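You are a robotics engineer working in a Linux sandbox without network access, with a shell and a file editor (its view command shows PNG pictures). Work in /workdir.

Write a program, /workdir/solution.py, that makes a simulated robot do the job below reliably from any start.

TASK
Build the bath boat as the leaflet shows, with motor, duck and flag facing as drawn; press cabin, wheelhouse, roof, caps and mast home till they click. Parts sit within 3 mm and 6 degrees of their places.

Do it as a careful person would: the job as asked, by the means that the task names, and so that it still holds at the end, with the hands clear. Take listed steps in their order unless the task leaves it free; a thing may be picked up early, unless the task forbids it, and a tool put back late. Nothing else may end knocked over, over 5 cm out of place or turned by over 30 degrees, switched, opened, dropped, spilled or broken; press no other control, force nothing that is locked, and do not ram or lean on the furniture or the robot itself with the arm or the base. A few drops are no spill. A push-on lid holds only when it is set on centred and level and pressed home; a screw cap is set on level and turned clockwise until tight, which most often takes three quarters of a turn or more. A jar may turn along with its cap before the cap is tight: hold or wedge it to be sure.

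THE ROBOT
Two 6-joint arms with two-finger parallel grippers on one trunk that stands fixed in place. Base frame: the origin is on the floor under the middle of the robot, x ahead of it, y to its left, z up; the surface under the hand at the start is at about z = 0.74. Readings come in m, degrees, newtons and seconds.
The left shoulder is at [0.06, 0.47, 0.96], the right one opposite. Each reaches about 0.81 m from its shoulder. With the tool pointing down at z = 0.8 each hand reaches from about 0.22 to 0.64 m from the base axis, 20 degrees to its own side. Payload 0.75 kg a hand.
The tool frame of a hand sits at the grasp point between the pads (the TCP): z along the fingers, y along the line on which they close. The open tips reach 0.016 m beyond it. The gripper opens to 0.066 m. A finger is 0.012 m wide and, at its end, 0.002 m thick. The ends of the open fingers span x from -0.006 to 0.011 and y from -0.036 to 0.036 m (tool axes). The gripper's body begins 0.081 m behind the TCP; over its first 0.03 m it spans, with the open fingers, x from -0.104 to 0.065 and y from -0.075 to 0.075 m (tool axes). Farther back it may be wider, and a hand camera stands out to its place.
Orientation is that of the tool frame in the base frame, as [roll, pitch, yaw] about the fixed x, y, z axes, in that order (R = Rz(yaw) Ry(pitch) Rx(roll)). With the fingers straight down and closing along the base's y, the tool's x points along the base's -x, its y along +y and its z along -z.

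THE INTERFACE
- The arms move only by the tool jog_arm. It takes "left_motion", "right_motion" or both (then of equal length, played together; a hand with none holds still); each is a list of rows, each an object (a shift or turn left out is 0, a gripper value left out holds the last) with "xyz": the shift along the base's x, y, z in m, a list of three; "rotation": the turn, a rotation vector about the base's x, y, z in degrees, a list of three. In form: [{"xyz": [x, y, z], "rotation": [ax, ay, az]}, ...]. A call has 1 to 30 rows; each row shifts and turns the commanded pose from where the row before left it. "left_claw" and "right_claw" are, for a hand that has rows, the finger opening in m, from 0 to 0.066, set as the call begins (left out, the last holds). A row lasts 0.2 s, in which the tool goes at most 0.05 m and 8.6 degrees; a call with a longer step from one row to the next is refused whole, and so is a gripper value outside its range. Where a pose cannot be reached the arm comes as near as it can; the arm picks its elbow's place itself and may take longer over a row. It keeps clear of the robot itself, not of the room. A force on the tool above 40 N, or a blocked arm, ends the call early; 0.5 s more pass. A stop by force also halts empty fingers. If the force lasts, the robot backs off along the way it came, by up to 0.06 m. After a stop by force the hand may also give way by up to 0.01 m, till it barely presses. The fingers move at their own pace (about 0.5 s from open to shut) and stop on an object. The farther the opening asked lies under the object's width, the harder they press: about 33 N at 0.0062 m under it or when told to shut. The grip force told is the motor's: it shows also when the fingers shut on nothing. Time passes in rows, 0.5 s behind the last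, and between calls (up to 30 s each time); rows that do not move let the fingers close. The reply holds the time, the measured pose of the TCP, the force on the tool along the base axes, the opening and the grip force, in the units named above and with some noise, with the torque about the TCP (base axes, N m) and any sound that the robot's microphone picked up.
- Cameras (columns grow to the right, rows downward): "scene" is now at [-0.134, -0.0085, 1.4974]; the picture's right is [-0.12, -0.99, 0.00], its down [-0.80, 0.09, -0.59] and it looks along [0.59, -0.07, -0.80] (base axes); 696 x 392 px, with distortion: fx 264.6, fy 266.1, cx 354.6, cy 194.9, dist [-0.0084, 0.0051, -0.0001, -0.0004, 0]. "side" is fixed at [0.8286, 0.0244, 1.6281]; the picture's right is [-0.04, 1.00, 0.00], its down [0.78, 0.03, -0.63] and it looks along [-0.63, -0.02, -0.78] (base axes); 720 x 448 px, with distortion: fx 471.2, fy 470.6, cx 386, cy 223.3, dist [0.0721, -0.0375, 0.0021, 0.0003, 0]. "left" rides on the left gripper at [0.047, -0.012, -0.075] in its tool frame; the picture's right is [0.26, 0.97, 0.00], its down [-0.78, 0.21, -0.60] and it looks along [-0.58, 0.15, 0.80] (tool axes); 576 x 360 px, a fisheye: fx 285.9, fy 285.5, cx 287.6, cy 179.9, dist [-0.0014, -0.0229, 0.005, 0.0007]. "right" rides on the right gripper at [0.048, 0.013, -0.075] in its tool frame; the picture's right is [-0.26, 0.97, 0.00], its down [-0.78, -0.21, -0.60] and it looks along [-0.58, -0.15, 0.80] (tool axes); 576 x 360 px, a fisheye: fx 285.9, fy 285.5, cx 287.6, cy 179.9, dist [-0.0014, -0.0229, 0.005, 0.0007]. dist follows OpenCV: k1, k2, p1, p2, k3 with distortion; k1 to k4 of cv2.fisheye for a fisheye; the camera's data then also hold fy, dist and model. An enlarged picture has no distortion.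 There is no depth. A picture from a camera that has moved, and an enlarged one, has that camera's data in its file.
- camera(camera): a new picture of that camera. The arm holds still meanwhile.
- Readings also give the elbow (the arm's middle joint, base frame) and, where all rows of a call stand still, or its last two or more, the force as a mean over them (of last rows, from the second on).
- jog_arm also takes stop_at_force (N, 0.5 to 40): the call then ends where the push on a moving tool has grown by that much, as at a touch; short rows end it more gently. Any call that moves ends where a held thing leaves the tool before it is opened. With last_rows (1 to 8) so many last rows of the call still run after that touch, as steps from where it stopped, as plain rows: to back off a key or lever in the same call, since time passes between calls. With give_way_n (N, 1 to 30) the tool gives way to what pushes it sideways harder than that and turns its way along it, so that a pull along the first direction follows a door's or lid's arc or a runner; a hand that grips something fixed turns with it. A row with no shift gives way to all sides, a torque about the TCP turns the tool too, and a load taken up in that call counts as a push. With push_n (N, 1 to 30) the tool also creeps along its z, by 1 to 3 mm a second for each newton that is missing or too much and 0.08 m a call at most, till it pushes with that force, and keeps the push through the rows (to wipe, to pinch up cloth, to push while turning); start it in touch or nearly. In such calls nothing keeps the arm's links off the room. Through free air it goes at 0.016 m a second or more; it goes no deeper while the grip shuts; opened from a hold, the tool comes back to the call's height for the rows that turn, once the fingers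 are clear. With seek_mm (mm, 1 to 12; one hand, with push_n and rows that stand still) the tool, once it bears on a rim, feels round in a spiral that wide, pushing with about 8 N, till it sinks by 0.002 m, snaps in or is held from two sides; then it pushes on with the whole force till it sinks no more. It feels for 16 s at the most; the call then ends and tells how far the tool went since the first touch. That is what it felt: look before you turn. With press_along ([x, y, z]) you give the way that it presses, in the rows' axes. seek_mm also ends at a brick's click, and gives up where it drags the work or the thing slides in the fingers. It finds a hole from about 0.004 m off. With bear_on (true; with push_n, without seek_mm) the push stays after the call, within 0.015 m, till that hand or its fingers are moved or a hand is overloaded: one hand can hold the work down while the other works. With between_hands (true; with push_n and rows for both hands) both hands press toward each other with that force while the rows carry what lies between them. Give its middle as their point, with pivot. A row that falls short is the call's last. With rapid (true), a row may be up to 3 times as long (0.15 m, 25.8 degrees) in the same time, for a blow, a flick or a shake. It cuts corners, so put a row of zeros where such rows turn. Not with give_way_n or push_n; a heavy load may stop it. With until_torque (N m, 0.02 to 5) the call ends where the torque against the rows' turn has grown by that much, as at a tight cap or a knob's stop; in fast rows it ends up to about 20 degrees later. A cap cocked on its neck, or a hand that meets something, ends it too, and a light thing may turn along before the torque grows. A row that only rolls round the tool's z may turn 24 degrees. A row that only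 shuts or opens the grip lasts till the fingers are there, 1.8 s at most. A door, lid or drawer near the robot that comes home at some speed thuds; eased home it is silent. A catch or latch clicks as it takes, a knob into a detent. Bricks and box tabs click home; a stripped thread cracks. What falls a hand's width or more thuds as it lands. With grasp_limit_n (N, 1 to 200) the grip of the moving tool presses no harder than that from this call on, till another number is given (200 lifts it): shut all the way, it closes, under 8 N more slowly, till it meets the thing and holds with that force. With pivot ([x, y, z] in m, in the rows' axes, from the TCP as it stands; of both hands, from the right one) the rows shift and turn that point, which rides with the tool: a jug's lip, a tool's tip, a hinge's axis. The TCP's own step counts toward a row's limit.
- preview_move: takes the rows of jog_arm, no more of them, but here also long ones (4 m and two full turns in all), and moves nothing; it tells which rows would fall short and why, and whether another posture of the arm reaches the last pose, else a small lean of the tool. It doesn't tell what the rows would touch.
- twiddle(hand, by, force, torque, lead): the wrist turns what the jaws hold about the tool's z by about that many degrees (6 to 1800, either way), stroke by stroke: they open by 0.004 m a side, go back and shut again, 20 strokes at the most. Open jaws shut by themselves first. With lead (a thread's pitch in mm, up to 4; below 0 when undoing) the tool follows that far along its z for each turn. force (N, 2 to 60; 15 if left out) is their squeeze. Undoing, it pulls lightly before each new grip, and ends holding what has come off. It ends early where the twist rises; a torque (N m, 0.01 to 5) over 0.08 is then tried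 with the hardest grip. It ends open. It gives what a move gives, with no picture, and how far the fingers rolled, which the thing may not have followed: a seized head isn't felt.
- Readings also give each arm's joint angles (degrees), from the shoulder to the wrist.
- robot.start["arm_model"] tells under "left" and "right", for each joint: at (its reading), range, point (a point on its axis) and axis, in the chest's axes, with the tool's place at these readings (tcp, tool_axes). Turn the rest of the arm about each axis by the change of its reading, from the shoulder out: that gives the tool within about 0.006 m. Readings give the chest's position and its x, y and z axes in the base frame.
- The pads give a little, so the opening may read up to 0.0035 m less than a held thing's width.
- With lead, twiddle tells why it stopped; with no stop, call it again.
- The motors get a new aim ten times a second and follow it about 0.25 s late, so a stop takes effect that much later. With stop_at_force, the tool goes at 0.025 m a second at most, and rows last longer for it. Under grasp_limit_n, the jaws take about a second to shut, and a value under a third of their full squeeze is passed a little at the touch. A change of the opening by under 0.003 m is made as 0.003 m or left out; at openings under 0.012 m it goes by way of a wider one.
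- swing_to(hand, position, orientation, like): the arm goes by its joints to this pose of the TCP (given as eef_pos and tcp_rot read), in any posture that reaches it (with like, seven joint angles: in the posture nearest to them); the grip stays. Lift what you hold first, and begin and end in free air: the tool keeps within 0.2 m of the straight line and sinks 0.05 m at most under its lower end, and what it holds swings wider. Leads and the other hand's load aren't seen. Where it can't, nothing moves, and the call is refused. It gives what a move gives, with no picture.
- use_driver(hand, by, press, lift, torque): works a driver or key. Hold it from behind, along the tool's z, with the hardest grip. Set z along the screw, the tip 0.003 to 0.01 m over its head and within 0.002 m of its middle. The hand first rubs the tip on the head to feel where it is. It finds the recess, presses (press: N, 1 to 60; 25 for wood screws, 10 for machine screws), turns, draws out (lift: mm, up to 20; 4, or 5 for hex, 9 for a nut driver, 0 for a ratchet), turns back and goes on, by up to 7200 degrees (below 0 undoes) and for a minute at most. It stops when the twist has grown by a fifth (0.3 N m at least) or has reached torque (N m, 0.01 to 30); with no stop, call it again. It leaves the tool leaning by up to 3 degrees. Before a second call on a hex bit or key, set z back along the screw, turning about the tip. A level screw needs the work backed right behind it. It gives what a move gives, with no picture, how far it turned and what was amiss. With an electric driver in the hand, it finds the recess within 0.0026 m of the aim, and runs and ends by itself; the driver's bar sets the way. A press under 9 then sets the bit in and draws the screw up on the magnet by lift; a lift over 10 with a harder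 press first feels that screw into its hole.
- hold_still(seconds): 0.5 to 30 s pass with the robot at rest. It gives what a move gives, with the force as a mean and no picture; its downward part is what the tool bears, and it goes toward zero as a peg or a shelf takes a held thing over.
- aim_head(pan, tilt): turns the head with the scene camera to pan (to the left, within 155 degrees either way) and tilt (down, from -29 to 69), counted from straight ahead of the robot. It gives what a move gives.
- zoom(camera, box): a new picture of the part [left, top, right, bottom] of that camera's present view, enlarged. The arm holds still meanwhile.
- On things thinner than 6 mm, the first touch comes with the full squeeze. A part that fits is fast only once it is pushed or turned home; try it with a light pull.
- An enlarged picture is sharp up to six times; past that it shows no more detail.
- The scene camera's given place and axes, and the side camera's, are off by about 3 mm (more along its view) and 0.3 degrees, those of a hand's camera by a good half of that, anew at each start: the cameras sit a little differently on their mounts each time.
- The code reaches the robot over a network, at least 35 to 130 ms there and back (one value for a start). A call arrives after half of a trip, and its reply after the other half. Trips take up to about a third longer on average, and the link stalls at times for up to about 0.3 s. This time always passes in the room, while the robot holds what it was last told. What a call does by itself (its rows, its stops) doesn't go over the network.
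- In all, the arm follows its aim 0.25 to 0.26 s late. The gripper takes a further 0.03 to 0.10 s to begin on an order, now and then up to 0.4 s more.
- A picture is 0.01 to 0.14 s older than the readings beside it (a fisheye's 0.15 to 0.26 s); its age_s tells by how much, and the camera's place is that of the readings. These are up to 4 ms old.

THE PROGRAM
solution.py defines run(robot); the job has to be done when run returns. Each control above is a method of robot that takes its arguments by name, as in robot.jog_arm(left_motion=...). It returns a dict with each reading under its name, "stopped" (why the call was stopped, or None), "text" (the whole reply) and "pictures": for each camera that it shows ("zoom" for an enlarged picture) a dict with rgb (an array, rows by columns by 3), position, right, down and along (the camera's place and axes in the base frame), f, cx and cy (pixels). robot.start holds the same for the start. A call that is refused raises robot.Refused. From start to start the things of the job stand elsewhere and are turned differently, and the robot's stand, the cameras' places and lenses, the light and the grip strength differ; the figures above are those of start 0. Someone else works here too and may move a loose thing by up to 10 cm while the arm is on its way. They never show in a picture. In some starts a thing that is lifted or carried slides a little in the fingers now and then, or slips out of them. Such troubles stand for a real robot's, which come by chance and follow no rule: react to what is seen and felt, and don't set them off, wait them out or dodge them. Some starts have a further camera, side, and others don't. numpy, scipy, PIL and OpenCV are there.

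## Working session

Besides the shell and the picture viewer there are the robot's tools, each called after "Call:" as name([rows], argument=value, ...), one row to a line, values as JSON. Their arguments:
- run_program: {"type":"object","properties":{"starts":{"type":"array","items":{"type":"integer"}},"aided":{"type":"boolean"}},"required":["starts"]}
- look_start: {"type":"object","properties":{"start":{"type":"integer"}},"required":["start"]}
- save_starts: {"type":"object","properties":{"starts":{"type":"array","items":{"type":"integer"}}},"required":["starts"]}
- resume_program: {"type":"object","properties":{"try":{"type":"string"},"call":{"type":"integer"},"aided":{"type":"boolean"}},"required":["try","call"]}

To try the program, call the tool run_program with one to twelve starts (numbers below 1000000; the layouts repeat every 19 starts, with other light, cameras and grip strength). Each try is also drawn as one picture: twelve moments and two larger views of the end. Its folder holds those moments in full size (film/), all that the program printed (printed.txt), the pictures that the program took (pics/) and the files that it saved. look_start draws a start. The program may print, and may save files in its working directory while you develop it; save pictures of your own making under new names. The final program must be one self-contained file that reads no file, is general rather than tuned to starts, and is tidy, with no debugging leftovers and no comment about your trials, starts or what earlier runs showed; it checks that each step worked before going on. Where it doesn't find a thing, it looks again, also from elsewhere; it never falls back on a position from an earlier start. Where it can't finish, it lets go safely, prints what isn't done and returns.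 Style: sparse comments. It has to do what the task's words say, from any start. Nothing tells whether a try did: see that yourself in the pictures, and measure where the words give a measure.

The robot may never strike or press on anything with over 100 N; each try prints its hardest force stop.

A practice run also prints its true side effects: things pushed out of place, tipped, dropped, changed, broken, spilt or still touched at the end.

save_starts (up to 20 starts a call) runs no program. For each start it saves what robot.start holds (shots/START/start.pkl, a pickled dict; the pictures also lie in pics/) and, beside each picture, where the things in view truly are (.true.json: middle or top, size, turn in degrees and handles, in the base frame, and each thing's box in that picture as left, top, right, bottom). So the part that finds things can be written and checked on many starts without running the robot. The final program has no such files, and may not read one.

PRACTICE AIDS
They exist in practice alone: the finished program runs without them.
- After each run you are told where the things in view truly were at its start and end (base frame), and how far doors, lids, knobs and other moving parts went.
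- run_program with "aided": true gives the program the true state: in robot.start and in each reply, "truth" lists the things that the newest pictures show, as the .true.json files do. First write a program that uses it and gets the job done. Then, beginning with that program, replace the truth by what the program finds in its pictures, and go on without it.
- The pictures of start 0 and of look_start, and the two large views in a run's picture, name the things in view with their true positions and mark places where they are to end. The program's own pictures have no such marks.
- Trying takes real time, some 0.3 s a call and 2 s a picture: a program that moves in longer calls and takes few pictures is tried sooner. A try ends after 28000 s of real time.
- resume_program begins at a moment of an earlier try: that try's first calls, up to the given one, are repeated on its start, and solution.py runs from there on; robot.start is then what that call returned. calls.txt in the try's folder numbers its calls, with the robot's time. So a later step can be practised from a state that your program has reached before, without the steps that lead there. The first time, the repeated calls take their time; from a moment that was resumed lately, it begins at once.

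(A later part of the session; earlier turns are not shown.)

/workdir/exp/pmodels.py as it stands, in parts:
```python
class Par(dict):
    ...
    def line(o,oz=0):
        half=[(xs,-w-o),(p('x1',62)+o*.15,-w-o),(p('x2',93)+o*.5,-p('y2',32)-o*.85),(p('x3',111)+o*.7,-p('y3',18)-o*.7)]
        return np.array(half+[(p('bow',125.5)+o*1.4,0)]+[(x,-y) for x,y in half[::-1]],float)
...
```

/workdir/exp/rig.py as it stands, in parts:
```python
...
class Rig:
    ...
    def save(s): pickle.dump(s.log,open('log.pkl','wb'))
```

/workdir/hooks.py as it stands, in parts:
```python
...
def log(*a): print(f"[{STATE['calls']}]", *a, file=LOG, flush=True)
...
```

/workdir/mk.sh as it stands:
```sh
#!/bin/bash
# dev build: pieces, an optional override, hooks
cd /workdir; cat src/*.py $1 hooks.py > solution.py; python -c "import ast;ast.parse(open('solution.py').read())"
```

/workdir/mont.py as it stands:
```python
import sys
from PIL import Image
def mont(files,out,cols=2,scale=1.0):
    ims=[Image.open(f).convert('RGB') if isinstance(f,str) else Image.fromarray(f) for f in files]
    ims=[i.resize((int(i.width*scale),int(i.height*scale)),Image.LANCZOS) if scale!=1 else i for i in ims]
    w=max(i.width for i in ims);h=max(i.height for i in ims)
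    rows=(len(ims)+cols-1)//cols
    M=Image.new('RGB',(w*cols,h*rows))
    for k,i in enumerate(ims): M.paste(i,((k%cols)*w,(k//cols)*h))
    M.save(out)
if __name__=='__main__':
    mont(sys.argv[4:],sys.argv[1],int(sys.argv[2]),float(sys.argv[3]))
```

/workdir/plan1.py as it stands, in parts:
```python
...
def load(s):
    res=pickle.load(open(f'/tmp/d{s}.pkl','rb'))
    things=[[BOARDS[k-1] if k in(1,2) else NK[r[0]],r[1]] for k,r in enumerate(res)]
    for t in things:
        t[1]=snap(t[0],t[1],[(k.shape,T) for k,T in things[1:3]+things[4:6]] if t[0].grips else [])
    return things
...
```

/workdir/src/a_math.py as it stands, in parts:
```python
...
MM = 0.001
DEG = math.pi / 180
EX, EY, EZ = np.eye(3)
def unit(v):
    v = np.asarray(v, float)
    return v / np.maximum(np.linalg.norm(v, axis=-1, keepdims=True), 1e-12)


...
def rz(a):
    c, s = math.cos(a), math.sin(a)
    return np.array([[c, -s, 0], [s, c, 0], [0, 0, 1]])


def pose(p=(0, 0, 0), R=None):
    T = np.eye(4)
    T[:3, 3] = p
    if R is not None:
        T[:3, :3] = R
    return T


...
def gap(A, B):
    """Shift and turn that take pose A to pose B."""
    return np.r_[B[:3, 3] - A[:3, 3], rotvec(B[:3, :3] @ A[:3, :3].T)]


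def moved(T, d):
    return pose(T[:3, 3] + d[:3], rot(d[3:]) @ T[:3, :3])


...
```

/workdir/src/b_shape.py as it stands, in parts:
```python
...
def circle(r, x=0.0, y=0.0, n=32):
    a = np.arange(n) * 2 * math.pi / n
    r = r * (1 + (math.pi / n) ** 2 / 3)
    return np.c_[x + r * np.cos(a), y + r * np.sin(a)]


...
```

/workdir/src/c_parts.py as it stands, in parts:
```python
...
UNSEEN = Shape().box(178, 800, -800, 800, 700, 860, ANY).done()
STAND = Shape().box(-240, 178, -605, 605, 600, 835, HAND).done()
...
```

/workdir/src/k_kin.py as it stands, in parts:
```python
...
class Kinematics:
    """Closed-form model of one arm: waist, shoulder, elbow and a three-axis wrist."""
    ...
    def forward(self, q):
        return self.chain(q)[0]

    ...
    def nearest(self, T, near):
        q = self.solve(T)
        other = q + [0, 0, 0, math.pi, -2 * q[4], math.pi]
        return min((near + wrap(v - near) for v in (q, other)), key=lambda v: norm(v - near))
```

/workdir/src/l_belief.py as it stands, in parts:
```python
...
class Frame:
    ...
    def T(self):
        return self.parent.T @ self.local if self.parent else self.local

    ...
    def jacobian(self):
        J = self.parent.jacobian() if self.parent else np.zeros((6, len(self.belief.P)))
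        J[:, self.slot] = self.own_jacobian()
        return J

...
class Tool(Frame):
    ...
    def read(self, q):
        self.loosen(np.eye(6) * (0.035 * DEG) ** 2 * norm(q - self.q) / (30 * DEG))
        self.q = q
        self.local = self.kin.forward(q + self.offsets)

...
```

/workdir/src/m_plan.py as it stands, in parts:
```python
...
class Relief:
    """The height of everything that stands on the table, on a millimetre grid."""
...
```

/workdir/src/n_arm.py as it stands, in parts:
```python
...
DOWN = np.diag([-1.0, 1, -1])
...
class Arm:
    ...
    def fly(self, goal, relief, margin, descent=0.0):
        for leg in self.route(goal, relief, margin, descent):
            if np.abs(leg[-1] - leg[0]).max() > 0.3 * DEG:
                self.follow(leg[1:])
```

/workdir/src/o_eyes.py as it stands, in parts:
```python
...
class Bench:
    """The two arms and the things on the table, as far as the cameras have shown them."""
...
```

Call:
run_program(starts=[0,1])

```text
start 0: the program ran to its end; ended at 12 s after 5 calls; force stops 0; side effects: none; picture: runs/012_start0/film.png
truly, at the start (base frame, m): toy boat hull middle [0.431, -0.016, 0.763], turned 97.0 degrees; ballast weight middle [0.375, 0.171, 0.763], turned -109.0 degrees; clockwork motor middle [0.302, 0.204, 0.764], turned -26.0 degrees; paddle wheel middle [0.444, 0.457, 0.772], turned 146.0 degrees; upper deck middle [0.228, 0.321, 0.759], turned -91.0 degrees; duck captain middle [0.43, 0.297, 0.761], turned 144.0 degrees; boat funnel middle [0.369, -0.294, 0.766], turned -28.0 degrees; boat funnel middle [0.406, -0.494, 0.751], turned 168.0 degrees; toy life ring middle [0.248, -0.459, 0.753], turned 162.0 degrees; boat cabin middle [0.311, 0.308, 0.776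], turned -81.0 degrees; wheelhouse middle [0.428, 0.199, 0.765], turned -44.0 degrees; wheelhouse roof middle [0.273, -0.228, 0.755], turned 166.0 degrees; funnel cap middle [0.417, -0.202, 0.751], turned -83.0 degrees; funnel cap middle [0.464, -0.303, 0.754], turned 78.0 degrees; flag mast middle [0.361, -0.385, 0.754], turned 106.0 degrees; boat parts board middle [0.322, 0.273, 0.747], turned -91.0 degrees
truly, at the end (base frame, m): toy boat hull middle [0.431, -0.016, 0.763], turned 97.0 degrees; ballast weight middle [0.375, 0.171, 0.763], turned -109.0 degrees; clockwork motor middle [0.302, 0.204, 0.764], turned -26.0 degrees; paddle wheel middle [0.444, 0.457, 0.772], turned 146.0 degrees; upper deck middle [0.228, 0.321, 0.759], turned -91.0 degrees; duck captain middle [0.43, 0.297, 0.761], turned 144.0 degrees; boat funnel middle [0.369, -0.294, 0.766], turned -28.0 degrees; boat funnel middle [0.406, -0.494, 0.751], turned 168.0 degrees; toy life ring middle [0.248, -0.459, 0.753], turned 162.0 degrees; boat cabin middle [0.311, 0.308, 0.776], turned -81.0 degrees; wheelhouse middle [0.428, 0.199, 0.765], turned -44.0 degrees; wheelhouse roof middle [0.273, -0.228, 0.755], turned 166.0 degrees; funnel cap middle [0.417, -0.202, 0.751], turned -83.0 degrees; funnel cap middle [0.464, -0.303, 0.754], turned 78.0 degrees; flag mast middle [0.361, -0.385, 0.754], turned 106.0 degrees; boat trim board middle [0.33, -0.335, 0.752], turned -90.0 degrees
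Traceback (most recent call last):
  File "solution.py", line 2295, in run
    try: _run(Proxy(robot))
         ~~~~^^^^^^^^^^^^^^
  File "solution.py", line 2188, in run
    both(E[j] * s * big, 3, 0, f'{j} big')
    ~~~~^^^^^^^^^^^^^^^^^^^^^^^^^^^^^^^^^^
  File "solution.py", line 2184, in both
    a.read(r); out.append((tag, a.name, a.order, a.tool.q, {k.split('_', 1)[1] if k != 'time_s' else k: v for k, v in r.items() if k.startswith(a.name) or k == 'time_s'}))
                                                            ~~~~~~~~~~~~~~~^^^
IndexError: list index out of range

done 0 calls 5 looks 0 real 10s cpu 1s

start 1: the program ran to its end; ended at 12 s after 5 calls; force stops 0; side effects: none; picture: runs/012_start1/film.png
truly, at the start (base frame, m): toy boat hull middle [0.501, -0.048, 0.763], turned 120.0 degrees; ballast weight middle [0.445, 0.139, 0.751], turned 173.0 degrees; clockwork motor middle [0.562, 0.182, 0.752], turned 64.0 degrees; paddle wheel middle [0.53, 0.287, 0.775], turned 56.0 degrees; upper deck middle [0.329, 0.348, 0.759], turned -97.0 degrees; duck captain middle [0.451, 0.22, 0.761], turned 68.0 degrees; boat funnel middle [0.423, -0.225, 0.766], turned -108.0 degrees; boat funnel middle [0.531, -0.359, 0.766], turned 65.0 degrees; toy life ring middle [0.357, -0.217, 0.75], turned -98.0 degrees; boat cabin middle [0.418, 0.338, 0.787], turned -97.0 degrees; wheelhouse middle [0.334, 0.179, 0.765], turned -86.0 degrees; wheelhouse roof middle [0.448, -0.451, 0.755], turned -137.0 degrees; funnel cap middle [0.508, -0.304, 0.754], turned 3.0 degrees; funnel cap middle [0.565, -0.416, 0.752], turned 109.0 degrees; flag mast middle [0.46, -0.339, 0.754], turned 117.0 degrees; boat parts board middle [0.418, 0.293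, 0.747], turned -97.0 degrees
truly, at the end (base frame, m): toy boat hull middle [0.501, -0.048, 0.763], turned 120.0 degrees; ballast weight middle [0.445, 0.139, 0.751], turned 173.0 degrees; clockwork motor middle [0.562, 0.182, 0.752], turned 64.0 degrees; paddle wheel middle [0.53, 0.287, 0.775], turned 56.0 degrees; upper deck middle [0.329, 0.348, 0.759], turned -97.0 degrees; duck captain middle [0.451, 0.22, 0.761], turned 68.0 degrees; boat funnel middle [0.423, -0.225, 0.766], turned -108.0 degrees; boat funnel middle [0.531, -0.359, 0.766], turned 65.0 degrees; toy life ring middle [0.357, -0.217, 0.75], turned -98.0 degrees; boat cabin middle [0.418, 0.338, 0.787], turned -97.0 degrees; wheelhouse middle [0.334, 0.179, 0.765], turned -86.0 degrees; wheelhouse roof middle [0.448, -0.451, 0.755], turned -137.0 degrees; funnel cap middle [0.508, -0.304, 0.754], turned 3.0 degrees; funnel cap middle [0.565, -0.416, 0.752], turned 109.0 degrees; flag mast middle [0.46, -0.339, 0.754], turned 117.0 degrees; boat trim board middle [0.418, -0.347, 0.752], turned -86.0 degrees
Traceback (most recent call last):
  File "solution.py", line 2295, in run
    try: _run(Proxy(robot))
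         ~~~~^^^^^^^^^^^^^^
  File "solution.py", line 2188, in run
    both(E[j] * s * big, 3, 0, f'{j} big')
    ~~~~^^^^^^^^^^^^^^^^^^^^^^^^^^^^^^^^^^
  File "solution.py", line 2184, in both
    a.read(r); out.append((tag, a.name, a.order, a.tool.q, {k.split('_', 1)[1] if k != 'time_s' else k: v for k, v in r.items() if k.startswith(a.name) or k == 'time_s'}))
                                                            ~~~~~~~~~~~~~~~^^^
IndexError: list index out of range

done 0 calls 5 looks 0 real 10s cpu 1s
```

```bash
cd /workdir; sed -i "s/k.split('_', 1)\[1\] if/k.split('_', 1)[-1] if/" exp/sys.py; ./mk.sh exp/sys.py
```

```text
(no output)
```

Call:
run_program(starts=[0])

```text
start 0: the program ran to its end; ended at 166 s after 118 calls; force stops 0; side effects: none; picture: runs/013_start0/film.png
truly, at the start (base frame, m): toy boat hull middle [0.431, -0.016, 0.763], turned 97.0 degrees; ballast weight middle [0.375, 0.171, 0.763], turned -109.0 degrees; clockwork motor middle [0.302, 0.204, 0.764], turned -26.0 degrees; paddle wheel middle [0.444, 0.457, 0.772], turned 146.0 degrees; upper deck middle [0.228, 0.321, 0.759], turned -91.0 degrees; duck captain middle [0.43, 0.297, 0.761], turned 144.0 degrees; boat funnel middle [0.369, -0.294, 0.766], turned -28.0 degrees; boat funnel middle [0.406, -0.494, 0.751], turned 168.0 degrees; toy life ring middle [0.248, -0.459, 0.753], turned 162.0 degrees; boat cabin middle [0.311, 0.308, 0.776], turned -81.0 degrees; wheelhouse middle [0.428, 0.199, 0.765], turned -44.0 degrees; wheelhouse roof middle [0.273, -0.228, 0.755], turned 166.0 degrees; funnel cap middle [0.417, -0.202, 0.751], turned -83.0 degrees; funnel cap middle [0.464, -0.303, 0.754], turned 78.0 degrees; flag mast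 middle [0.361, -0.385, 0.754], turned 106.0 degrees; boat parts board middle [0.322, 0.273, 0.747], turned -91.0 degrees
truly, at the end (base frame, m): toy boat hull middle [0.431, -0.016, 0.763], turned 97.0 degrees; ballast weight middle [0.375, 0.171, 0.763], turned -109.0 degrees; clockwork motor middle [0.302, 0.204, 0.764], turned -26.0 degrees; paddle wheel middle [0.444, 0.457, 0.772], turned 146.0 degrees; upper deck middle [0.228, 0.321, 0.759], turned -91.0 degrees; duck captain middle [0.43, 0.297, 0.761], turned 144.0 degrees; boat funnel middle [0.369, -0.294, 0.766], turned -28.0 degrees; boat funnel middle [0.406, -0.494, 0.751], turned 168.0 degrees; toy life ring middle [0.248, -0.459, 0.753], turned 162.0 degrees; boat cabin middle [0.311, 0.308, 0.776], turned -81.0 degrees; wheelhouse middle [0.428, 0.199, 0.765], turned -44.0 degrees; wheelhouse roof middle [0.273, -0.228, 0.755], turned 166.0 degrees; funnel cap middle [0.417, -0.202, 0.751], turned -83.0 degrees; funnel cap middle [0.464, -0.303, 0.754], turned 78.0 degrees; flag mast middle [0.361, -0.385, 0.754], turned 106.0 degrees; boat trim board middle [0.33, -0.335, 0.752], turned -90.0 degrees
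done 0 calls 118 looks 0 real 123s cpu 1s
```

```bash
cd /workdir; cat > t.py <<'E'
from dev import *
out=pickle.load(open('runs/013_start0/out.pkl','rb'))
st=pickle.load(open('shots/0/start.pkl','rb'))
np.set_printoptions(precision=2,suppress=True,linewidth=200,floatmode='fixed')
name='left'
kin=Kinematics(st['arm_model'][name],st['chest position'])
rows=[r for r in out if r[1]==name]
for tag,a,o,q,r in rows[:38]+rows[38:57]:
    raw=np.delete(r['joint angles'],2)*kin.signs
    tau=kin.jacobian(q).T@np.r_[r['contact_force'],r['wrist_torque']]
    print(tag,r['time_s'],'raw',raw[[1,2,4]].round(1).tolist(),'o-q',((o-q)/DEG)[[1,2,4]],'tau',tau[[1,2,4]])
E
python t.py | sed 's/  */ /g'
```

```text
2 big 12.0 raw [35.0, 71.6, 75.6] o-q [-0.15 1.07 -1.43] tau [-2.14 -2.19 -0.85]
2 wait 12.8 raw [35.0, 71.7, 75.6] o-q [-0.12 0.84 -1.37] tau [-1.60 -1.70 -0.64]
2 wait 13.6 raw [35.0, 71.8, 75.6] o-q [-0.17 0.86 -1.42] tau [-1.60 -1.62 -0.56]
2 wait 14.3 raw [35.0, 71.8, 75.6] o-q [-0.15 0.79 -1.37] tau [-1.35 -1.29 -0.41]
2 wait 15.1 raw [35.0, 71.8, 75.6] o-q [-0.21 0.84 -1.41] tau [-1.55 -1.33 -0.36]
2 long 20.9 raw [35.1, 71.9, 75.6] o-q [-0.29 0.75 -1.47] tau [-0.83 -0.44 0.04]
2 .1 21.7 raw [35.1, 72.0, 75.6] o-q [-0.29 0.81 -1.43] tau [-1.39 -1.18 -0.17]
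2 .1 22.5 raw [35.1, 72.3, 75.4] o-q [-0.28 0.55 -1.21] tau [-1.87 -2.30 -0.86]
2 .1 23.3 raw [35.1, 72.6, 75.2] o-q [-0.31 0.42 -1.04] tau [-1.52 -2.39 -1.06]
2 .1 24.1 raw [35.1, 72.8, 75.1] o-q [-0.32 0.27 -0.92] tau [-0.78 -0.86 -0.48]
2 .1 24.9 raw [35.1, 72.9, 75.1] o-q [-0.37 0.39 -1.03] tau [-1.36 -2.28 -1.18]
2 .1 25.7 raw [35.1, 73.1, 75.1] o-q [-0.30 0.22 -0.97] tau [-2.09 -2.70 -1.05]
2 .4 26.5 raw [35.1, 73.1, 75.2] o-q [-0.32 0.50 -1.03] tau [-0.89 -0.94 -0.50]
2 .4 27.2 raw [35.2, 73.2, 75.5] o-q [-0.41 1.00 -1.40] tau [-0.92 -0.28 0.05]
2 .4 28.0 raw [35.2, 73.8, 75.4] o-q [-0.37 0.72 -1.26] tau [-1.59 -2.18 -0.86]
2 .4 28.9 raw [35.2, 74.2, 75.5] o-q [-0.34 0.65 -1.32] tau [-0.88 -0.59 -0.10]
2 .4slow 31.5 raw [35.2, 74.7, 75.4] o-q [-0.34 0.50 -1.27] tau [0.24 1.31 0.79]
2 .4slow 34.1 raw [35.2, 74.9, 75.5] o-q [-0.31 0.67 -1.26] tau [-1.92 -2.50 -1.00]
2 .4slow 36.7 raw [35.2, 75.2, 75.5] o-q [-0.39 0.86 -1.33] tau [-1.76 -2.12 -0.77]
2 big 37.9 raw [35.3, 72.5, 75.8] o-q [-0.44 0.57 -1.69] tau [1.56 4.43 2.80]
2 wait 38.6 raw [35.3, 72.5, 75.8] o-q [-0.42 0.57 -1.65] tau [1.19 3.39 2.20]
2 wait 39.4 raw [35.3, 72.5, 75.8] o-q [-0.46 0.66 -1.70] tau [1.55 3.68 2.26]
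2 wait 40.2 raw [35.3, 72.4, 75.8] o-q [-0.49 0.66 -1.68] tau [0.77 2.98 2.06]
2 wait 41.0 raw [35.3, 72.4, 75.8] o-q [-0.46 0.61 -1.57] tau [0.60 2.73 1.96]
2 long 46.8 raw [35.4, 72.2, 75.8] o-q [-0.60 0.95 -1.77] tau [0.17 1.67 1.29]
2 .1 47.5 raw [35.4, 72.2, 75.8] o-q [-0.57 0.80 -1.66] tau [1.27 2.90 1.66]
2 .1 48.3 raw [35.4, 72.2, 75.7] o-q [-0.64 0.84 -1.68] tau [0.03 0.75 0.75]
2 .1 49.1 raw [35.4, 72.1, 75.7] o-q [-0.58 0.65 -1.52] tau [0.87 2.56 1.64]
2 .1 49.9 raw [35.4, 72.1, 75.7] o-q [-0.63 0.71 -1.62] tau [1.53 4.11 2.51]
2 .1 50.7 raw [35.4, 72.0, 75.7] o-q [-0.65 0.67 -1.66] tau [1.47 3.92 2.37]
2 .1 51.5 raw [35.4, 71.7, 76.0] o-q [-0.66 0.83 -1.91] tau [1.31 4.08 2.57]
2 .4 52.3 raw [35.5, 71.7, 75.8] o-q [-0.62 0.37 -1.66] tau [1.34 2.95 1.85]
2 .4 53.1 raw [35.5, 71.2, 75.9] o-q [-0.61 0.43 -1.65] tau [1.37 3.70 2.25]
2 .4 53.9 raw [35.5, 70.6, 76.0] o-q [-0.68 0.75 -1.85] tau [1.74 3.94 2.36]
2 .4 54.6 raw [35.5, 70.3, 76.0] o-q [-0.58 0.42 -1.74] tau [1.61 3.91 2.45]
2 .4slow 57.4 raw [35.5, 70.1, 75.8] o-q [-0.62 0.32 -1.64] tau [2.20 3.92 2.13]
2 .4slow 60.0 raw [35.5, 69.1, 76.1] o-q [-0.72 0.92 -1.91] tau [1.54 3.96 2.57]
2 .4slow 62.6 raw [35.6, 69.0, 76.0] o-q [-0.73 0.67 -1.76] tau [0.99 2.19 1.39]
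1 big 63.9 raw [38.8, 68.9, 75.9] o-q [ 0.07 0.74 -1.74] tau [0.58 2.79 1.92]
1 wait 64.7 raw [38.8, 68.9, 75.9] o-q [ 0.02 0.77 -1.78] tau [0.56 2.93 2.06]
1 wait 65.5 raw [38.8, 68.9, 76.0] o-q [-0.00 0.80 -1.78] tau [0.69 2.85 1.93]
1 wait 66.3 raw [38.9, 68.8, 76.0] o-q [-0.01 0.81 -1.78] tau [0.46 2.47 1.74]
1 wait 67.0 raw [38.9, 68.8, 76.0] o-q [-0.03 0.84 -1.80] tau [0.49 2.47 1.71]
1 long 72.8 raw [39.0, 68.7, 76.0] o-q [-0.19 1.01 -1.89] tau [-0.82 0.45 0.73]
1 .1 73.6 raw [39.0, 68.7, 76.0] o-q [-0.10 0.99 -1.86] tau [-1.92 -1.64 -0.31]
1 .1 74.4 raw [39.0, 69.1, 75.6] o-q [ 0.03 0.59 -1.41] tau [-2.12 -2.20 -0.69]
1 .1 75.2 raw [39.0, 69.1, 75.5] o-q [ 0.12 0.54 -1.29] tau [-2.10 -2.04 -0.56]
1 .1 76.0 raw [39.0, 69.4, 75.2] o-q [ 0.25 0.19 -0.96] tau [-1.53 -1.78 -0.62]
1 .1 76.8 raw [39.4, 69.4, 75.6] o-q [-0.06 0.23 -1.45] tau [1.44 4.02 2.53]
1 .1 77.5 raw [39.4, 69.4, 75.7] o-q [ 0.03 0.25 -1.46] tau [1.37 3.99 2.52]
1 .4 78.3 raw [39.5, 69.4, 75.4] o-q [ 0.39 0.25 -1.21] tau [-1.50 -0.44 0.48]
1 .4 79.1 raw [40.2, 69.2, 75.7] o-q [-0.03 0.43 -1.43] tau [0.76 3.48 2.46]
1 .4 79.9 raw [40.4, 69.2, 75.6] o-q [ 0.25 0.45 -1.46] tau [-0.88 0.76 1.21]
1 .4 80.7 raw [41.3, 68.9, 75.9] o-q [-0.32 0.83 -1.82] tau [1.24 4.29 2.88]
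1 .4slow 83.3 raw [41.3, 69.1, 75.6] o-q [ 0.09 0.54 -1.40] tau [-2.17 -2.32 -0.77]
1 .4slow 85.9 raw [41.5, 69.3, 75.6] o-q [ 0.33 0.44 -1.53] tau [-1.20 -0.38 0.37]
1 .4slow 88.5 raw [41.8, 69.7, 75.8] o-q [ 0.36 0.04 -1.62] tau [-0.90 0.11 0.66]
```

```bash
cd /workdir; cat > t.py <<'E'
from dev import *
out=pickle.load(open('runs/013_start0/out.pkl','rb'))
st=pickle.load(open('shots/0/start.pkl','rb'))
np.set_printoptions(precision=2,suppress=True,linewidth=200,floatmode='fixed')
im=np.full((900,1400,3),255,np.uint8)
for m,name in enumerate(('left','right')):
    kin=Kinematics(st['arm_model'][name],st['chest position'])
    rows=[r for r in out if r[1]==name]
    D=np.array([(q-o)/DEG for tag,a,o,q,r in rows]); D-=np.median(D,0)
    S=np.c_[D,D[:,[1,2,4]].sum(1)]
    for j,c,row in ((1,(255,0,0),0),(2,(0,150,0),0),(4,(0,0,255),0),(6,(0,0,0),1),(3,(200,120,0),1),(0,(200,0,200),1)):
        y0=110+row*220+m*450
        cv2.line(im,(0,y0),(1400,y0),(180,180,180))
        P=np.c_[10+np.arange(len(D))*12,y0-S[:,j]*110].astype(np.int32)
        cv2.polylines(im,[P],False,c,1,cv2.LINE_AA)
        for p in P: cv2.circle(im,tuple(map(int,p)),2,c,-1)
    last=None
    for i,r in enumerate(rows):
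        if r[0]!=last:
            cv2.line(im,(4+i*12,m*450),(4+i*12,m*450+440),(220,220,220) if 'big' not in r[0] else (90,90,90)); 
            if 'long' not in r[0] and 'wait' not in r[0]: cv2.putText(im,r[0].replace(' ','')[:4],(5+i*12,m*450+225),0,.4,(0,0,0),1)
            last=r[0]
Image.fromarray(im).save('pics/a.png')
E
python t.py
```

```text
(no output)
```

View /workdir/pics/a.png

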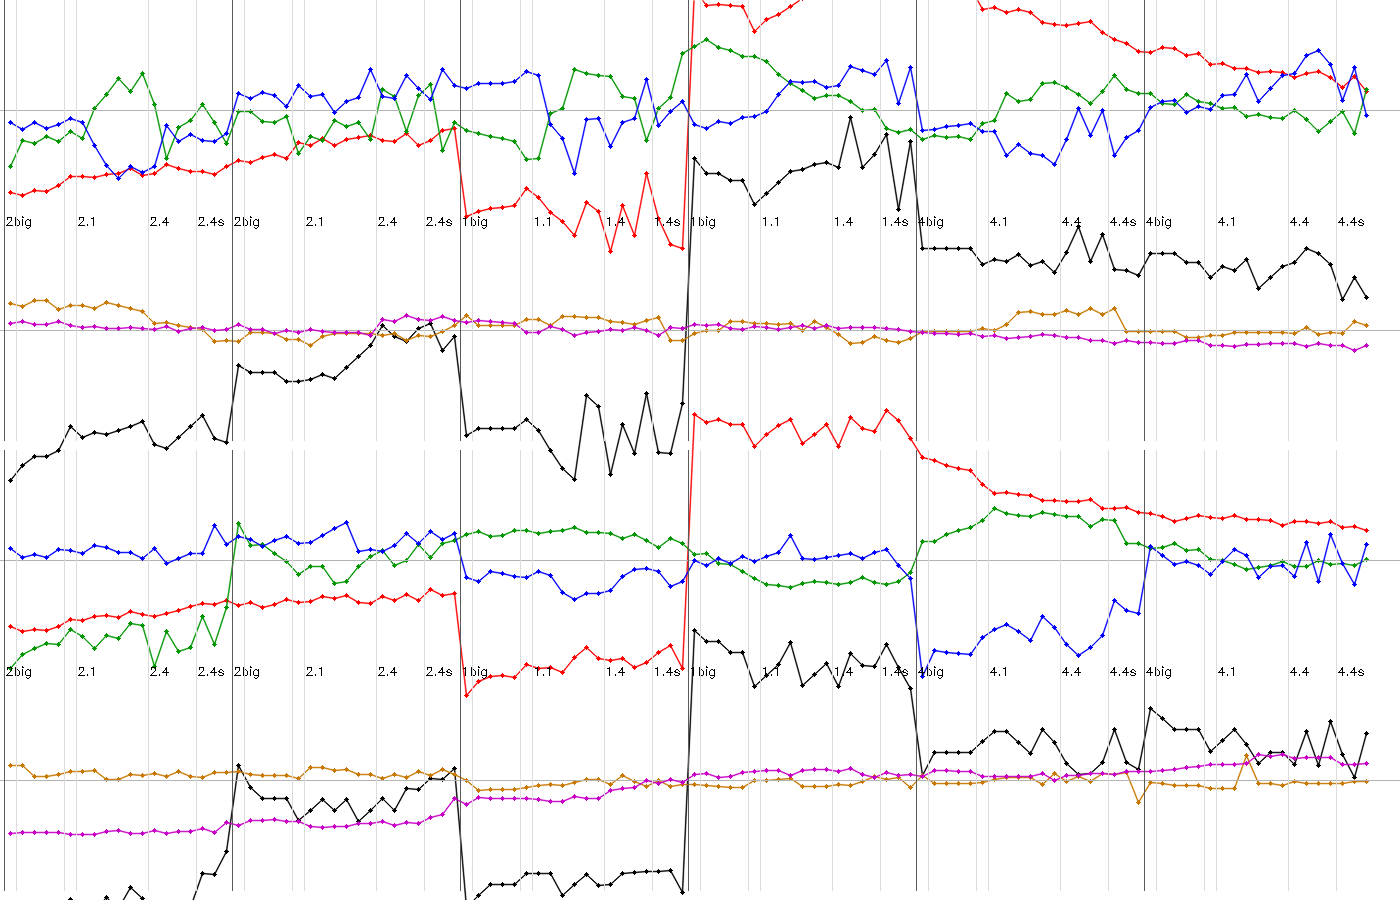

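```bash
cd /workdir; cat > exp/sys.py <<'E'
def run(robot):
    b = Bench(robot); out = []
    rel = Relief([(STAND, np.eye(4)), (UNSEEN, np.eye(4))])
    L, R = b.arms
    R.fly(pose([0.36, -0.25, 0.92], rz(.5) @ DOWN), rel, 0)
    L.fly(pose([0.325, 0.04, 0.90], rz(1.5) @ DOWN), rel, 0)
    r = robot.preview_move(left_motion=[{'xyz': [0, 0, 0.01]}]); log({k: v for k, v in r.items() if k != 'pictures'})
    def both(steps, tag=''):
        k = {}
        for a in b.arms:
            rad = unit((a.reading[:3, 3] - a.kin.shoulder) * [1, 1, 0]); A = np.array([rad, np.cross(EZ, rad), EZ]).T
            rows = []
            for s in steps:
                s = np.r_[s, np.zeros(6 - len(s))]
                d = np.r_[A @ s[:3] * MM, A @ s[3:] * DEG]; a.command = moved(a.command, d)
                rows.append({'xyz': d[:3].tolist(), 'rotation': np.degrees(d[3:]).tolist()})
            k[a.name + '_motion'] = rows
        r = robot.jog_arm(**k)
        for a in b.arms:
            a.read(r); out.append((tag, a.name, a.kin.nearest(a.command, a.tool.q), a.tool.q, {k.split('_', 1)[-1] if k != 'time_s' else k: v for k, v in r.items() if k.startswith(a.name) or k == 'time_s'}))
    both([[0, 0, 0, 0, 0, 2]], 'in')
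    for _ in range(16): both([[0, 0, 0, 0, 0, .1]], 'roll')
    both([[0, 4]], 'in')
    for _ in range(16): both([[0, .25]], 'tan')
    both([[-10]], 'in'); both([[-10]], 'in'); both([[5]] * 2, 'in')
    for _ in range(16): both([[.4]], 'rad')
    for _ in range(14): both([[.4]] + [[0, 0, 0, 0, 0, s * .7] for s in (1, -2, 2, -2, 2, -1)], 'dro')
    for _ in range(14): both([[.4]] + [[0, s * .8] for s in (1, -2, 2, -2, 2, -1)], 'dta')
    for _ in range(5):
        for s in (-1, 1): both([[s * 6]] * 2, 'rep')
    for _ in range(16): both([[0, 0, -.5]], 'ver')
    pickle.dump(out, open('out.pkl', 'wb'))
E
./mk.sh exp/sys.py; cat > pl.py <<'E'
from dev import *
out=pickle.load(open(f'runs/{sys.argv[1]}/out.pkl','rb'))
st=pickle.load(open('shots/0/start.pkl','rb'))
im=np.full((1000,1400,3),255,np.uint8)
for m,name in enumerate(('left','right')):
    kin=Kinematics(st['arm_model'][name],st['chest position'])
    rows=[r for r in out if r[1]==name]
    D=np.array([(q-o)/DEG for tag,a,o,q,r in rows]); D-=np.median(D,0)
    F=np.array([np.dot(r['contact_force'],rz(q[0])[:,0]) for tag,a,o,q,r in rows])/20
    S=np.c_[D,F]; w=1380/len(D)
    for j,c,row in ((1,(255,0,0),0),(2,(0,150,0),0),(4,(0,0,255),0),(5,(0,0,0),1),(3,(200,120,0),1),(0,(200,0,200),1),(6,(0,170,170),1)):
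        y0=130+row*230+m*500
        cv2.line(im,(0,y0),(1400,y0),(180,180,180))
        P=np.c_[10+np.arange(len(D))*w,y0-S[:,j]*110].astype(np.int32)
        cv2.polylines(im,[P],False,c,1,cv2.LINE_AA)
        for p in P: cv2.circle(im,tuple(map(int,p)),2,c,-1)
    last=None
    for i,r in enumerate(rows):
        if r[0]!=last:
            x=int(4+i*w); cv2.line(im,(x,m*500),(x,m*500+490),(200,200,200)); cv2.putText(im,r[0],(x+1,m*500+255),0,.4,(0,0,0),1); last=r[0]
Image.fromarray(im).save('pics/a.png')
E
```

```text
(no output)
```

Call:
run_program(starts=[0])

```text
start 0: the program ran to its end; ended at 131 s after 112 calls; force stops 0; side effects: none; picture: runs/014_start0/film.png
truly, at the start (base frame, m): toy boat hull middle [0.431, -0.016, 0.763], turned 97.0 degrees; ballast weight middle [0.375, 0.171, 0.763], turned -109.0 degrees; clockwork motor middle [0.302, 0.204, 0.764], turned -26.0 degrees; paddle wheel middle [0.444, 0.457, 0.772], turned 146.0 degrees; upper deck middle [0.228, 0.321, 0.759], turned -91.0 degrees; duck captain middle [0.43, 0.297, 0.761], turned 144.0 degrees; boat funnel middle [0.369, -0.294, 0.766], turned -28.0 degrees; boat funnel middle [0.406, -0.494, 0.751], turned 168.0 degrees; toy life ring middle [0.248, -0.459, 0.753], turned 162.0 degrees; boat cabin middle [0.311, 0.308, 0.776], turned -81.0 degrees; wheelhouse middle [0.428, 0.199, 0.765], turned -44.0 degrees; wheelhouse roof middle [0.273, -0.228, 0.755], turned 166.0 degrees; funnel cap middle [0.417, -0.202, 0.751], turned -83.0 degrees; funnel cap middle [0.464, -0.303, 0.754], turned 78.0 degrees; flag mast middle [0.361, -0.385, 0.754], turned 106.0 degrees; boat parts board middle [0.322, 0.273, 0.747], turned -91.0 degrees
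truly, at the end (base frame, m): toy boat hull middle [0.431, -0.016, 0.763], turned 97.0 degrees; ballast weight middle [0.375, 0.171, 0.763], turned -109.0 degrees; clockwork motor middle [0.302, 0.204, 0.764], turned -26.0 degrees; paddle wheel middle [0.444, 0.457, 0.772], turned 146.0 degrees; upper deck middle [0.228, 0.321, 0.759], turned -91.0 degrees; duck captain middle [0.43, 0.297, 0.761], turned 144.0 degrees; boat funnel middle [0.369, -0.294, 0.766], turned -28.0 degrees; boat funnel middle [0.406, -0.494, 0.751], turned 168.0 degrees; toy life ring middle [0.248, -0.459, 0.753], turned 162.0 degrees; boat cabin middle [0.311, 0.308, 0.776], turned -81.0 degrees; wheelhouse middle [0.428, 0.199, 0.765], turned -44.0 degrees; wheelhouse roof middle [0.273, -0.228, 0.755], turned 166.0 degrees; funnel cap middle [0.417, -0.202, 0.751], turned -83.0 degrees; funnel cap middle [0.464, -0.303, 0.754], turned 78.0 degrees; flag mast middle [0.361, -0.385, 0.754], turned 106.0 degrees; boat trim board middle [0.33, -0.335, 0.752], turned -90.0 degrees
done 0 calls 112 looks 0 real 99s cpu 1s
```

```bash
cd /workdir; python pl.py 014_start0; grep -v " go " runs/014_start0/log.txt | cut -c1-600
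```

```text
[5] {'stopped': None, 'text': 'every row is in reach', 'every row is in reach': ''}
```

View /workdir/pics/a.png

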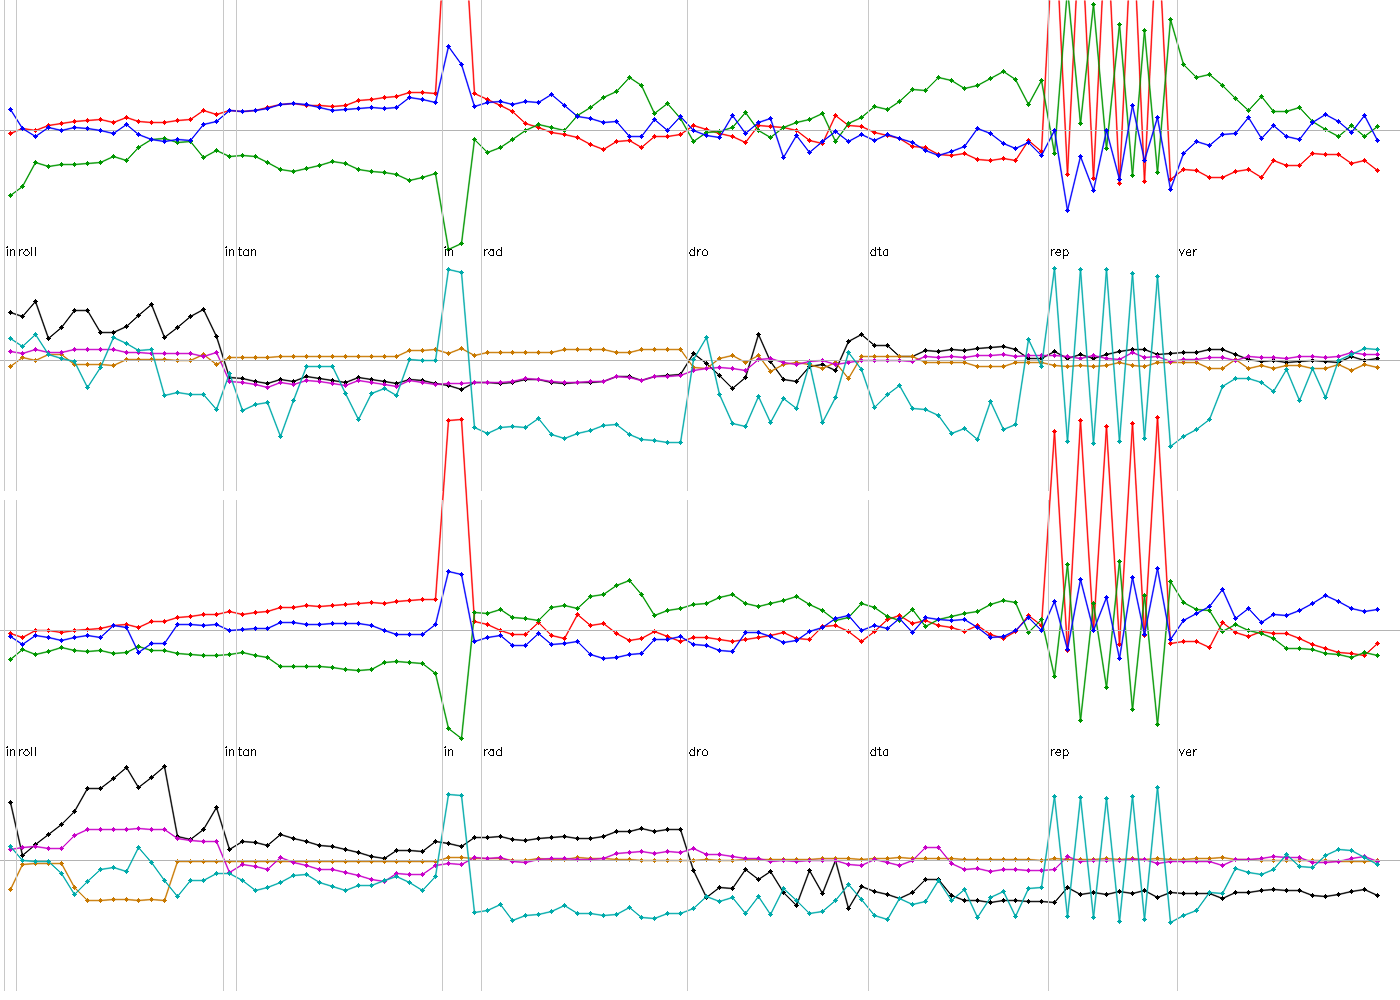

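```bash
cd /workdir; cat > t.py <<'E'
from dev import *
out=pickle.load(open('runs/014_start0/out.pkl','rb'))
st=pickle.load(open('shots/0/start.pkl','rb'))
np.set_printoptions(precision=1,suppress=True,linewidth=200,floatmode='fixed')
L=[]
for name in ('left','right'):
    kin=Kinematics(st['arm_model'][name],st['chest position'])
    rows=[r for r in out if r[1]==name]; l=[]
    for tag,a,o,q,r in rows:
        T=pose(r['eef_pos'],Rotation.from_euler('xyz',r['tcp_rot'],degrees=True).as_matrix())
        g=gap(kin.forward(o),T); A=rz(q[0]).T
        l.append((tag,r['time_s'],f"{A@g[:3]/MM} {A@g[3:]/DEG} {(A@r['contact_force'])[[0,2]].round().astype(int)}"))
    L.append(l)
for a,b in zip(*L):
    if a[0] in('roll','rad','rep'): print(a[0],a[1],a[2],'|',b[2])
E
python t.py | sed 's/  */ /g;s/\[ /[/g'
```

```text
roll 12.7 [-0.7 0.4 2.6] [1.1 0.7 -0.2] [3 3] | [-2.9 -0.9 7.2] [1.2 -0.4 0.1] [0 1]
roll 13.4 [-1.5 0.6 1.6] [1.0 0.9 -0.3] [5 4] | [-2.9 -0.8 7.0] [1.2 -0.3 -0.0] [0 3]
roll 14.2 [-1.7 0.6 1.4] [1.1 1.0 -0.0] [1 3] | [-3.0 -0.9 6.9] [1.2 -0.3 -0.1] [0 2]
roll 15.0 [-1.7 0.6 1.2] [1.1 1.0 -0.1] [0 3] | [-3.1 -1.0 6.8] [1.2 -0.3 -0.2] [-2 0]
roll 15.8 [-1.8 0.5 1.0] [1.0 1.0 -0.2] [0 2] | [-3.1 -0.9 6.8] [1.0 -0.3 -0.1] [-6 -1]
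roll 16.6 [-1.8 0.5 0.9] [1.0 1.0 -0.2] [-5 2] | [-3.1 -0.9 6.8] [0.9 -0.3 -0.2] [-4 1]
roll 17.4 [-1.8 0.5 0.8] [1.0 1.0 -0.0] [-1 1] | [-3.1 -0.9 6.7] [0.9 -0.3 -0.2] [-2 2]
roll 18.2 [-2.0 0.5 0.7] [1.0 1.0 -0.0] [4 2] | [-3.3 -0.8 6.7] [0.9 -0.2 -0.3] [-1 1]
roll 18.9 [-2.1 0.5 0.5] [1.0 1.1 -0.1] [3 2] | [-3.3 -0.8 6.6] [0.9 -0.2 -0.4] [-2 2]
roll 19.7 [-2.4 0.4 0.2] [1.0 1.1 -0.2] [2 4] | [-2.8 -0.8 6.5] [0.9 -0.4 -0.2] [2 3]
roll 20.5 [-2.5 0.4 -0.0] [1.0 1.1 -0.3] [2 2] | [-2.9 -0.8 6.3] [0.9 -0.3 -0.3] [0 1]
roll 21.3 [-2.5 0.4 -0.1] [1.0 1.1 -0.0] [-6 0] | [-2.9 -0.8 6.3] [0.9 -0.3 -0.4] [-4 -1]
roll 22.1 [-2.4 0.3 -0.1] [1.0 1.1 -0.1] [-6 -1] | [-3.4 -0.3 6.2] [1.2 -0.1 -0.0] [-7 1]
roll 22.9 [-2.4 0.3 -0.2] [1.0 1.1 -0.2] [-6 0] | [-3.4 -0.4 6.2] [1.2 -0.1 -0.0] [-4 1]
roll 23.7 [-2.3 0.3 -0.2] [1.1 1.2 -0.3] [-6 0] | [-3.3 -0.5 6.1] [1.2 -0.1 -0.1] [-4 0]
roll 24.4 [-2.7 0.3 -0.2] [1.0 1.3 -0.0] [-9 -1] | [-3.3 -0.5 6.1] [1.2 -0.1 -0.3] [-3 1]
rad 41.1 [-3.3 -1.7 -1.2] [1.1 1.6 0.1] [-13 -2] | [-5.1 -1.3 4.7] [1.2 0.1 -0.2] [-9 -2]
rad 41.9 [-3.5 -1.7 -1.0] [1.1 1.6 0.1] [-12 -2] | [-5.3 -1.2 4.9] [1.2 0.1 -0.2] [-8 -2]
rad 42.7 [-3.7 -1.6 -0.9] [1.1 1.6 0.1] [-12 -1] | [-4.5 -1.5 5.5] [1.2 -0.1 -0.2] [-11 -2]
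rad 43.5 [-4.1 -1.4 -0.4] [1.1 1.6 0.1] [-12 -2] | [-4.5 -1.6 5.5] [1.2 -0.1 -0.2] [-10 -2]
rad 44.3 [-4.3 -1.4 -0.3] [1.1 1.6 0.1] [-11 0] | [-4.9 -1.4 4.9] [1.2 0.1 -0.2] [-10 -1]
rad 45.1 [-4.3 -1.7 0.2] [1.1 1.6 0.1] [-14 0] | [-5.1 -1.3 5.1] [1.2 -0.0 -0.2] [-9 -1]
rad 45.9 [-3.9 -1.6 0.5] [1.1 1.4 0.1] [-14 -1] | [-5.2 -1.3 5.2] [1.2 -0.0 -0.2] [-8 -1]
rad 46.6 [-4.1 -1.6 0.1] [1.1 1.4 0.1] [-13 -2] | [-5.3 -1.3 4.0] [1.3 0.2 -0.2] [-10 -1]
rad 47.4 [-4.4 -1.6 0.2] [1.1 1.4 0.1] [-13 -1] | [-5.5 -1.4 4.1] [1.2 0.1 -0.2] [-10 0]
rad 48.2 [-4.7 -1.5 0.2] [1.1 1.4 0.1] [-12 -1] | [-5.4 -1.3 3.9] [1.2 0.1 -0.2] [-10 -1]
rad 49.0 [-5.1 -1.3 -0.7] [1.1 1.6 0.1] [-12 0] | [-5.9 -1.0 4.1] [1.2 0.1 -0.2] [-10 0]
rad 49.8 [-5.2 -1.3 -1.4] [1.1 1.6 0.1] [-14 -1] | [-6.1 -1.0 4.3] [1.2 0.1 -0.2] [-9 -1]
rad 50.6 [-4.8 -1.5 -0.5] [1.1 1.4 0.1] [-14 -2] | [-5.5 -0.9 4.8] [1.2 -0.0 -0.2] [-10 -2]
rad 51.4 [-4.2 -1.2 -0.1] [1.1 1.4 0.1] [-15 -2] | [-4.9 -1.1 5.3] [1.2 -0.0 -0.2] [-11 -2]
rad 52.2 [-4.3 -1.1 -0.6] [1.1 1.4 0.1] [-15 0] | [-5.1 -1.0 5.4] [1.2 -0.0 -0.2] [-10 -2]
rad 52.9 [-4.1 -1.1 -0.0] [1.1 1.4 0.1] [-15 -1] | [-5.2 -1.0 5.6] [1.2 -0.0 -0.2] [-10 -2]
rep 109.5 [-4.6 0.0 -16.5] [1.0 3.1 0.1] [17 -1] | [-4.2 -2.0 -3.6] [1.3 1.6 0.3] [11 -1]
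rep 110.5 [-6.5 -0.1 -2.8] [1.0 1.4 0.2] [-15 -2] | [-7.0 -1.4 4.5] [1.3 0.2 0.3] [-10 -2]
rep 111.5 [-5.1 -0.2 -17.5] [1.0 3.1 0.1] [17 -1] | [-2.7 -1.5 -2.4] [1.2 1.5 0.3] [11 -1]
rep 112.5 [-6.3 -0.1 -1.8] [1.0 1.4 0.2] [-15 -1] | [-5.7 -1.6 5.0] [1.3 0.2 0.3] [-10 -2]
rep 113.5 [-4.7 -0.2 -16.3] [1.0 3.1 0.1] [16 -2] | [-3.9 -1.5 -3.5] [1.3 1.6 0.3] [11 0]
rep 114.5 [-5.7 -0.2 -0.4] [1.0 1.3 0.1] [-15 -2] | [-6.9 -1.6 4.0] [1.3 0.2 0.3] [-11 -2]
rep 115.5 [-4.3 0.2 -15.2] [1.0 3.1 0.1] [16 -1] | [-3.3 -1.4 -2.7] [1.3 1.6 0.3] [12 0]
rep 116.4 [-6.1 -0.3 -0.3] [1.0 1.4 0.1] [-14 -2] | [-6.0 -1.6 4.9] [1.3 0.2 0.3] [-11 -1]
rep 117.4 [-4.0 0.0 -14.9] [1.0 2.9 0.1] [15 -1] | [-2.9 -1.6 -2.4] [1.3 1.6 0.3] [13 -1]
rep 118.4 [-5.7 -0.4 -1.0] [1.0 1.3 0.1] [-16 -2] | [-6.5 -1.7 4.8] [1.3 0.2 0.3] [-11 -2]
```

```bash
cd /workdir; cat > exp/sys.py <<'E'
def run(robot):
    b = Bench(robot); out = []
    rel = Relief([(STAND, np.eye(4)), (UNSEEN, np.eye(4))])
    L, R = b.arms
    R.fly(pose([0.36, -0.25, 0.92], rz(.5) @ DOWN), rel, 0)
    L.fly(pose([0.325, 0.04, 0.90], rz(1.5) @ DOWN), rel, 0)
    def both(steps, tag=''):
        k = {}
        for a in b.arms:
            rows = []
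            for s in steps:
                a.order = a.order + np.array(s) * DEG
                T = a.kin.forward(a.order); d = gap(a.command, T); a.command = T
                rows.append({'xyz': d[:3].tolist(), 'rotation': np.degrees(d[3:]).tolist()})
            k[a.name + '_motion'] = rows
        r = robot.jog_arm(**k)
        for a in b.arms:
            a.read(r); out.append((tag, a.name, a.order, a.tool.q, {k.split('_', 1)[-1] if k != 'time_s' else k: v for k, v in r.items() if k.startswith(a.name) or k == 'time_s'}))
    E = np.eye(6); Z = E[0] * 0
    both([E[3] * 1.5 + E[4] * 1.5], 'in')
    for j in (3, 4):
        for _ in range(20): both([E[j] * .1, Z], f'{j}plain')
        for _ in range(20): both([E[j] * .1 + E[5] * 1.2, Z, -E[5] * 1.2, Z], f'{j}flush')
        for _ in range(20): both([E[j] * -.1, Z], f'{j}back')
    pickle.dump(out, open('out.pkl', 'wb'))
E
./mk.sh exp/sys.py; sed -i "s/D=np.array(\[(q-o)\/DEG/D=np.array([(np.delete(r['joint angles'],2)*kin.signs-o\/DEG)/" pl.py
```

```text
(no output)
```

Call:
run_program(starts=[0])

```text
start 0: the program ran to its end; ended at 147 s after 125 calls; force stops 0; side effects: none; picture: runs/015_start0/film.png
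truly, at the start (base frame, m): toy boat hull middle [0.431, -0.016, 0.763], turned 97.0 degrees; ballast weight middle [0.375, 0.171, 0.763], turned -109.0 degrees; clockwork motor middle [0.302, 0.204, 0.764], turned -26.0 degrees; paddle wheel middle [0.444, 0.457, 0.772], turned 146.0 degrees; upper deck middle [0.228, 0.321, 0.759], turned -91.0 degrees; duck captain middle [0.43, 0.297, 0.761], turned 144.0 degrees; boat funnel middle [0.369, -0.294, 0.766], turned -28.0 degrees; boat funnel middle [0.406, -0.494, 0.751], turned 168.0 degrees; toy life ring middle [0.248, -0.459, 0.753], turned 162.0 degrees; boat cabin middle [0.311, 0.308, 0.776], turned -81.0 degrees; wheelhouse middle [0.428, 0.199, 0.765], turned -44.0 degrees; wheelhouse roof middle [0.273, -0.228, 0.755], turned 166.0 degrees; funnel cap middle [0.417, -0.202, 0.751], turned -83.0 degrees; funnel cap middle [0.464, -0.303, 0.754], turned 78.0 degrees; flag mast middle [0.361, -0.385, 0.754], turned 106.0 degrees; boat parts board middle [0.322, 0.273, 0.747], turned -91.0 degrees
truly, at the end (base frame, m): toy boat hull middle [0.431, -0.016, 0.763], turned 97.0 degrees; ballast weight middle [0.375, 0.171, 0.763], turned -109.0 degrees; clockwork motor middle [0.302, 0.204, 0.764], turned -26.0 degrees; paddle wheel middle [0.444, 0.457, 0.772], turned 146.0 degrees; upper deck middle [0.228, 0.321, 0.759], turned -91.0 degrees; duck captain middle [0.43, 0.297, 0.761], turned 144.0 degrees; boat funnel middle [0.369, -0.294, 0.766], turned -28.0 degrees; boat funnel middle [0.406, -0.494, 0.751], turned 168.0 degrees; toy life ring middle [0.248, -0.459, 0.753], turned 162.0 degrees; boat cabin middle [0.311, 0.308, 0.776], turned -81.0 degrees; wheelhouse middle [0.428, 0.199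, 0.765], turned -44.0 degrees; wheelhouse roof middle [0.273, -0.228, 0.755], turned 166.0 degrees; funnel cap middle [0.417, -0.202, 0.751], turned -83.0 degrees; funnel cap middle [0.464, -0.303, 0.754], turned 78.0 degrees; flag mast middle [0.361, -0.385, 0.754], turned 106.0 degrees; boat trim board middle [0.33, -0.335, 0.752], turned -90.0 degrees
done 0 calls 125 looks 0 real 100s cpu 1s
```

```bash
cd /workdir; python pl.py 015_start0
```

```text
(no output)
```

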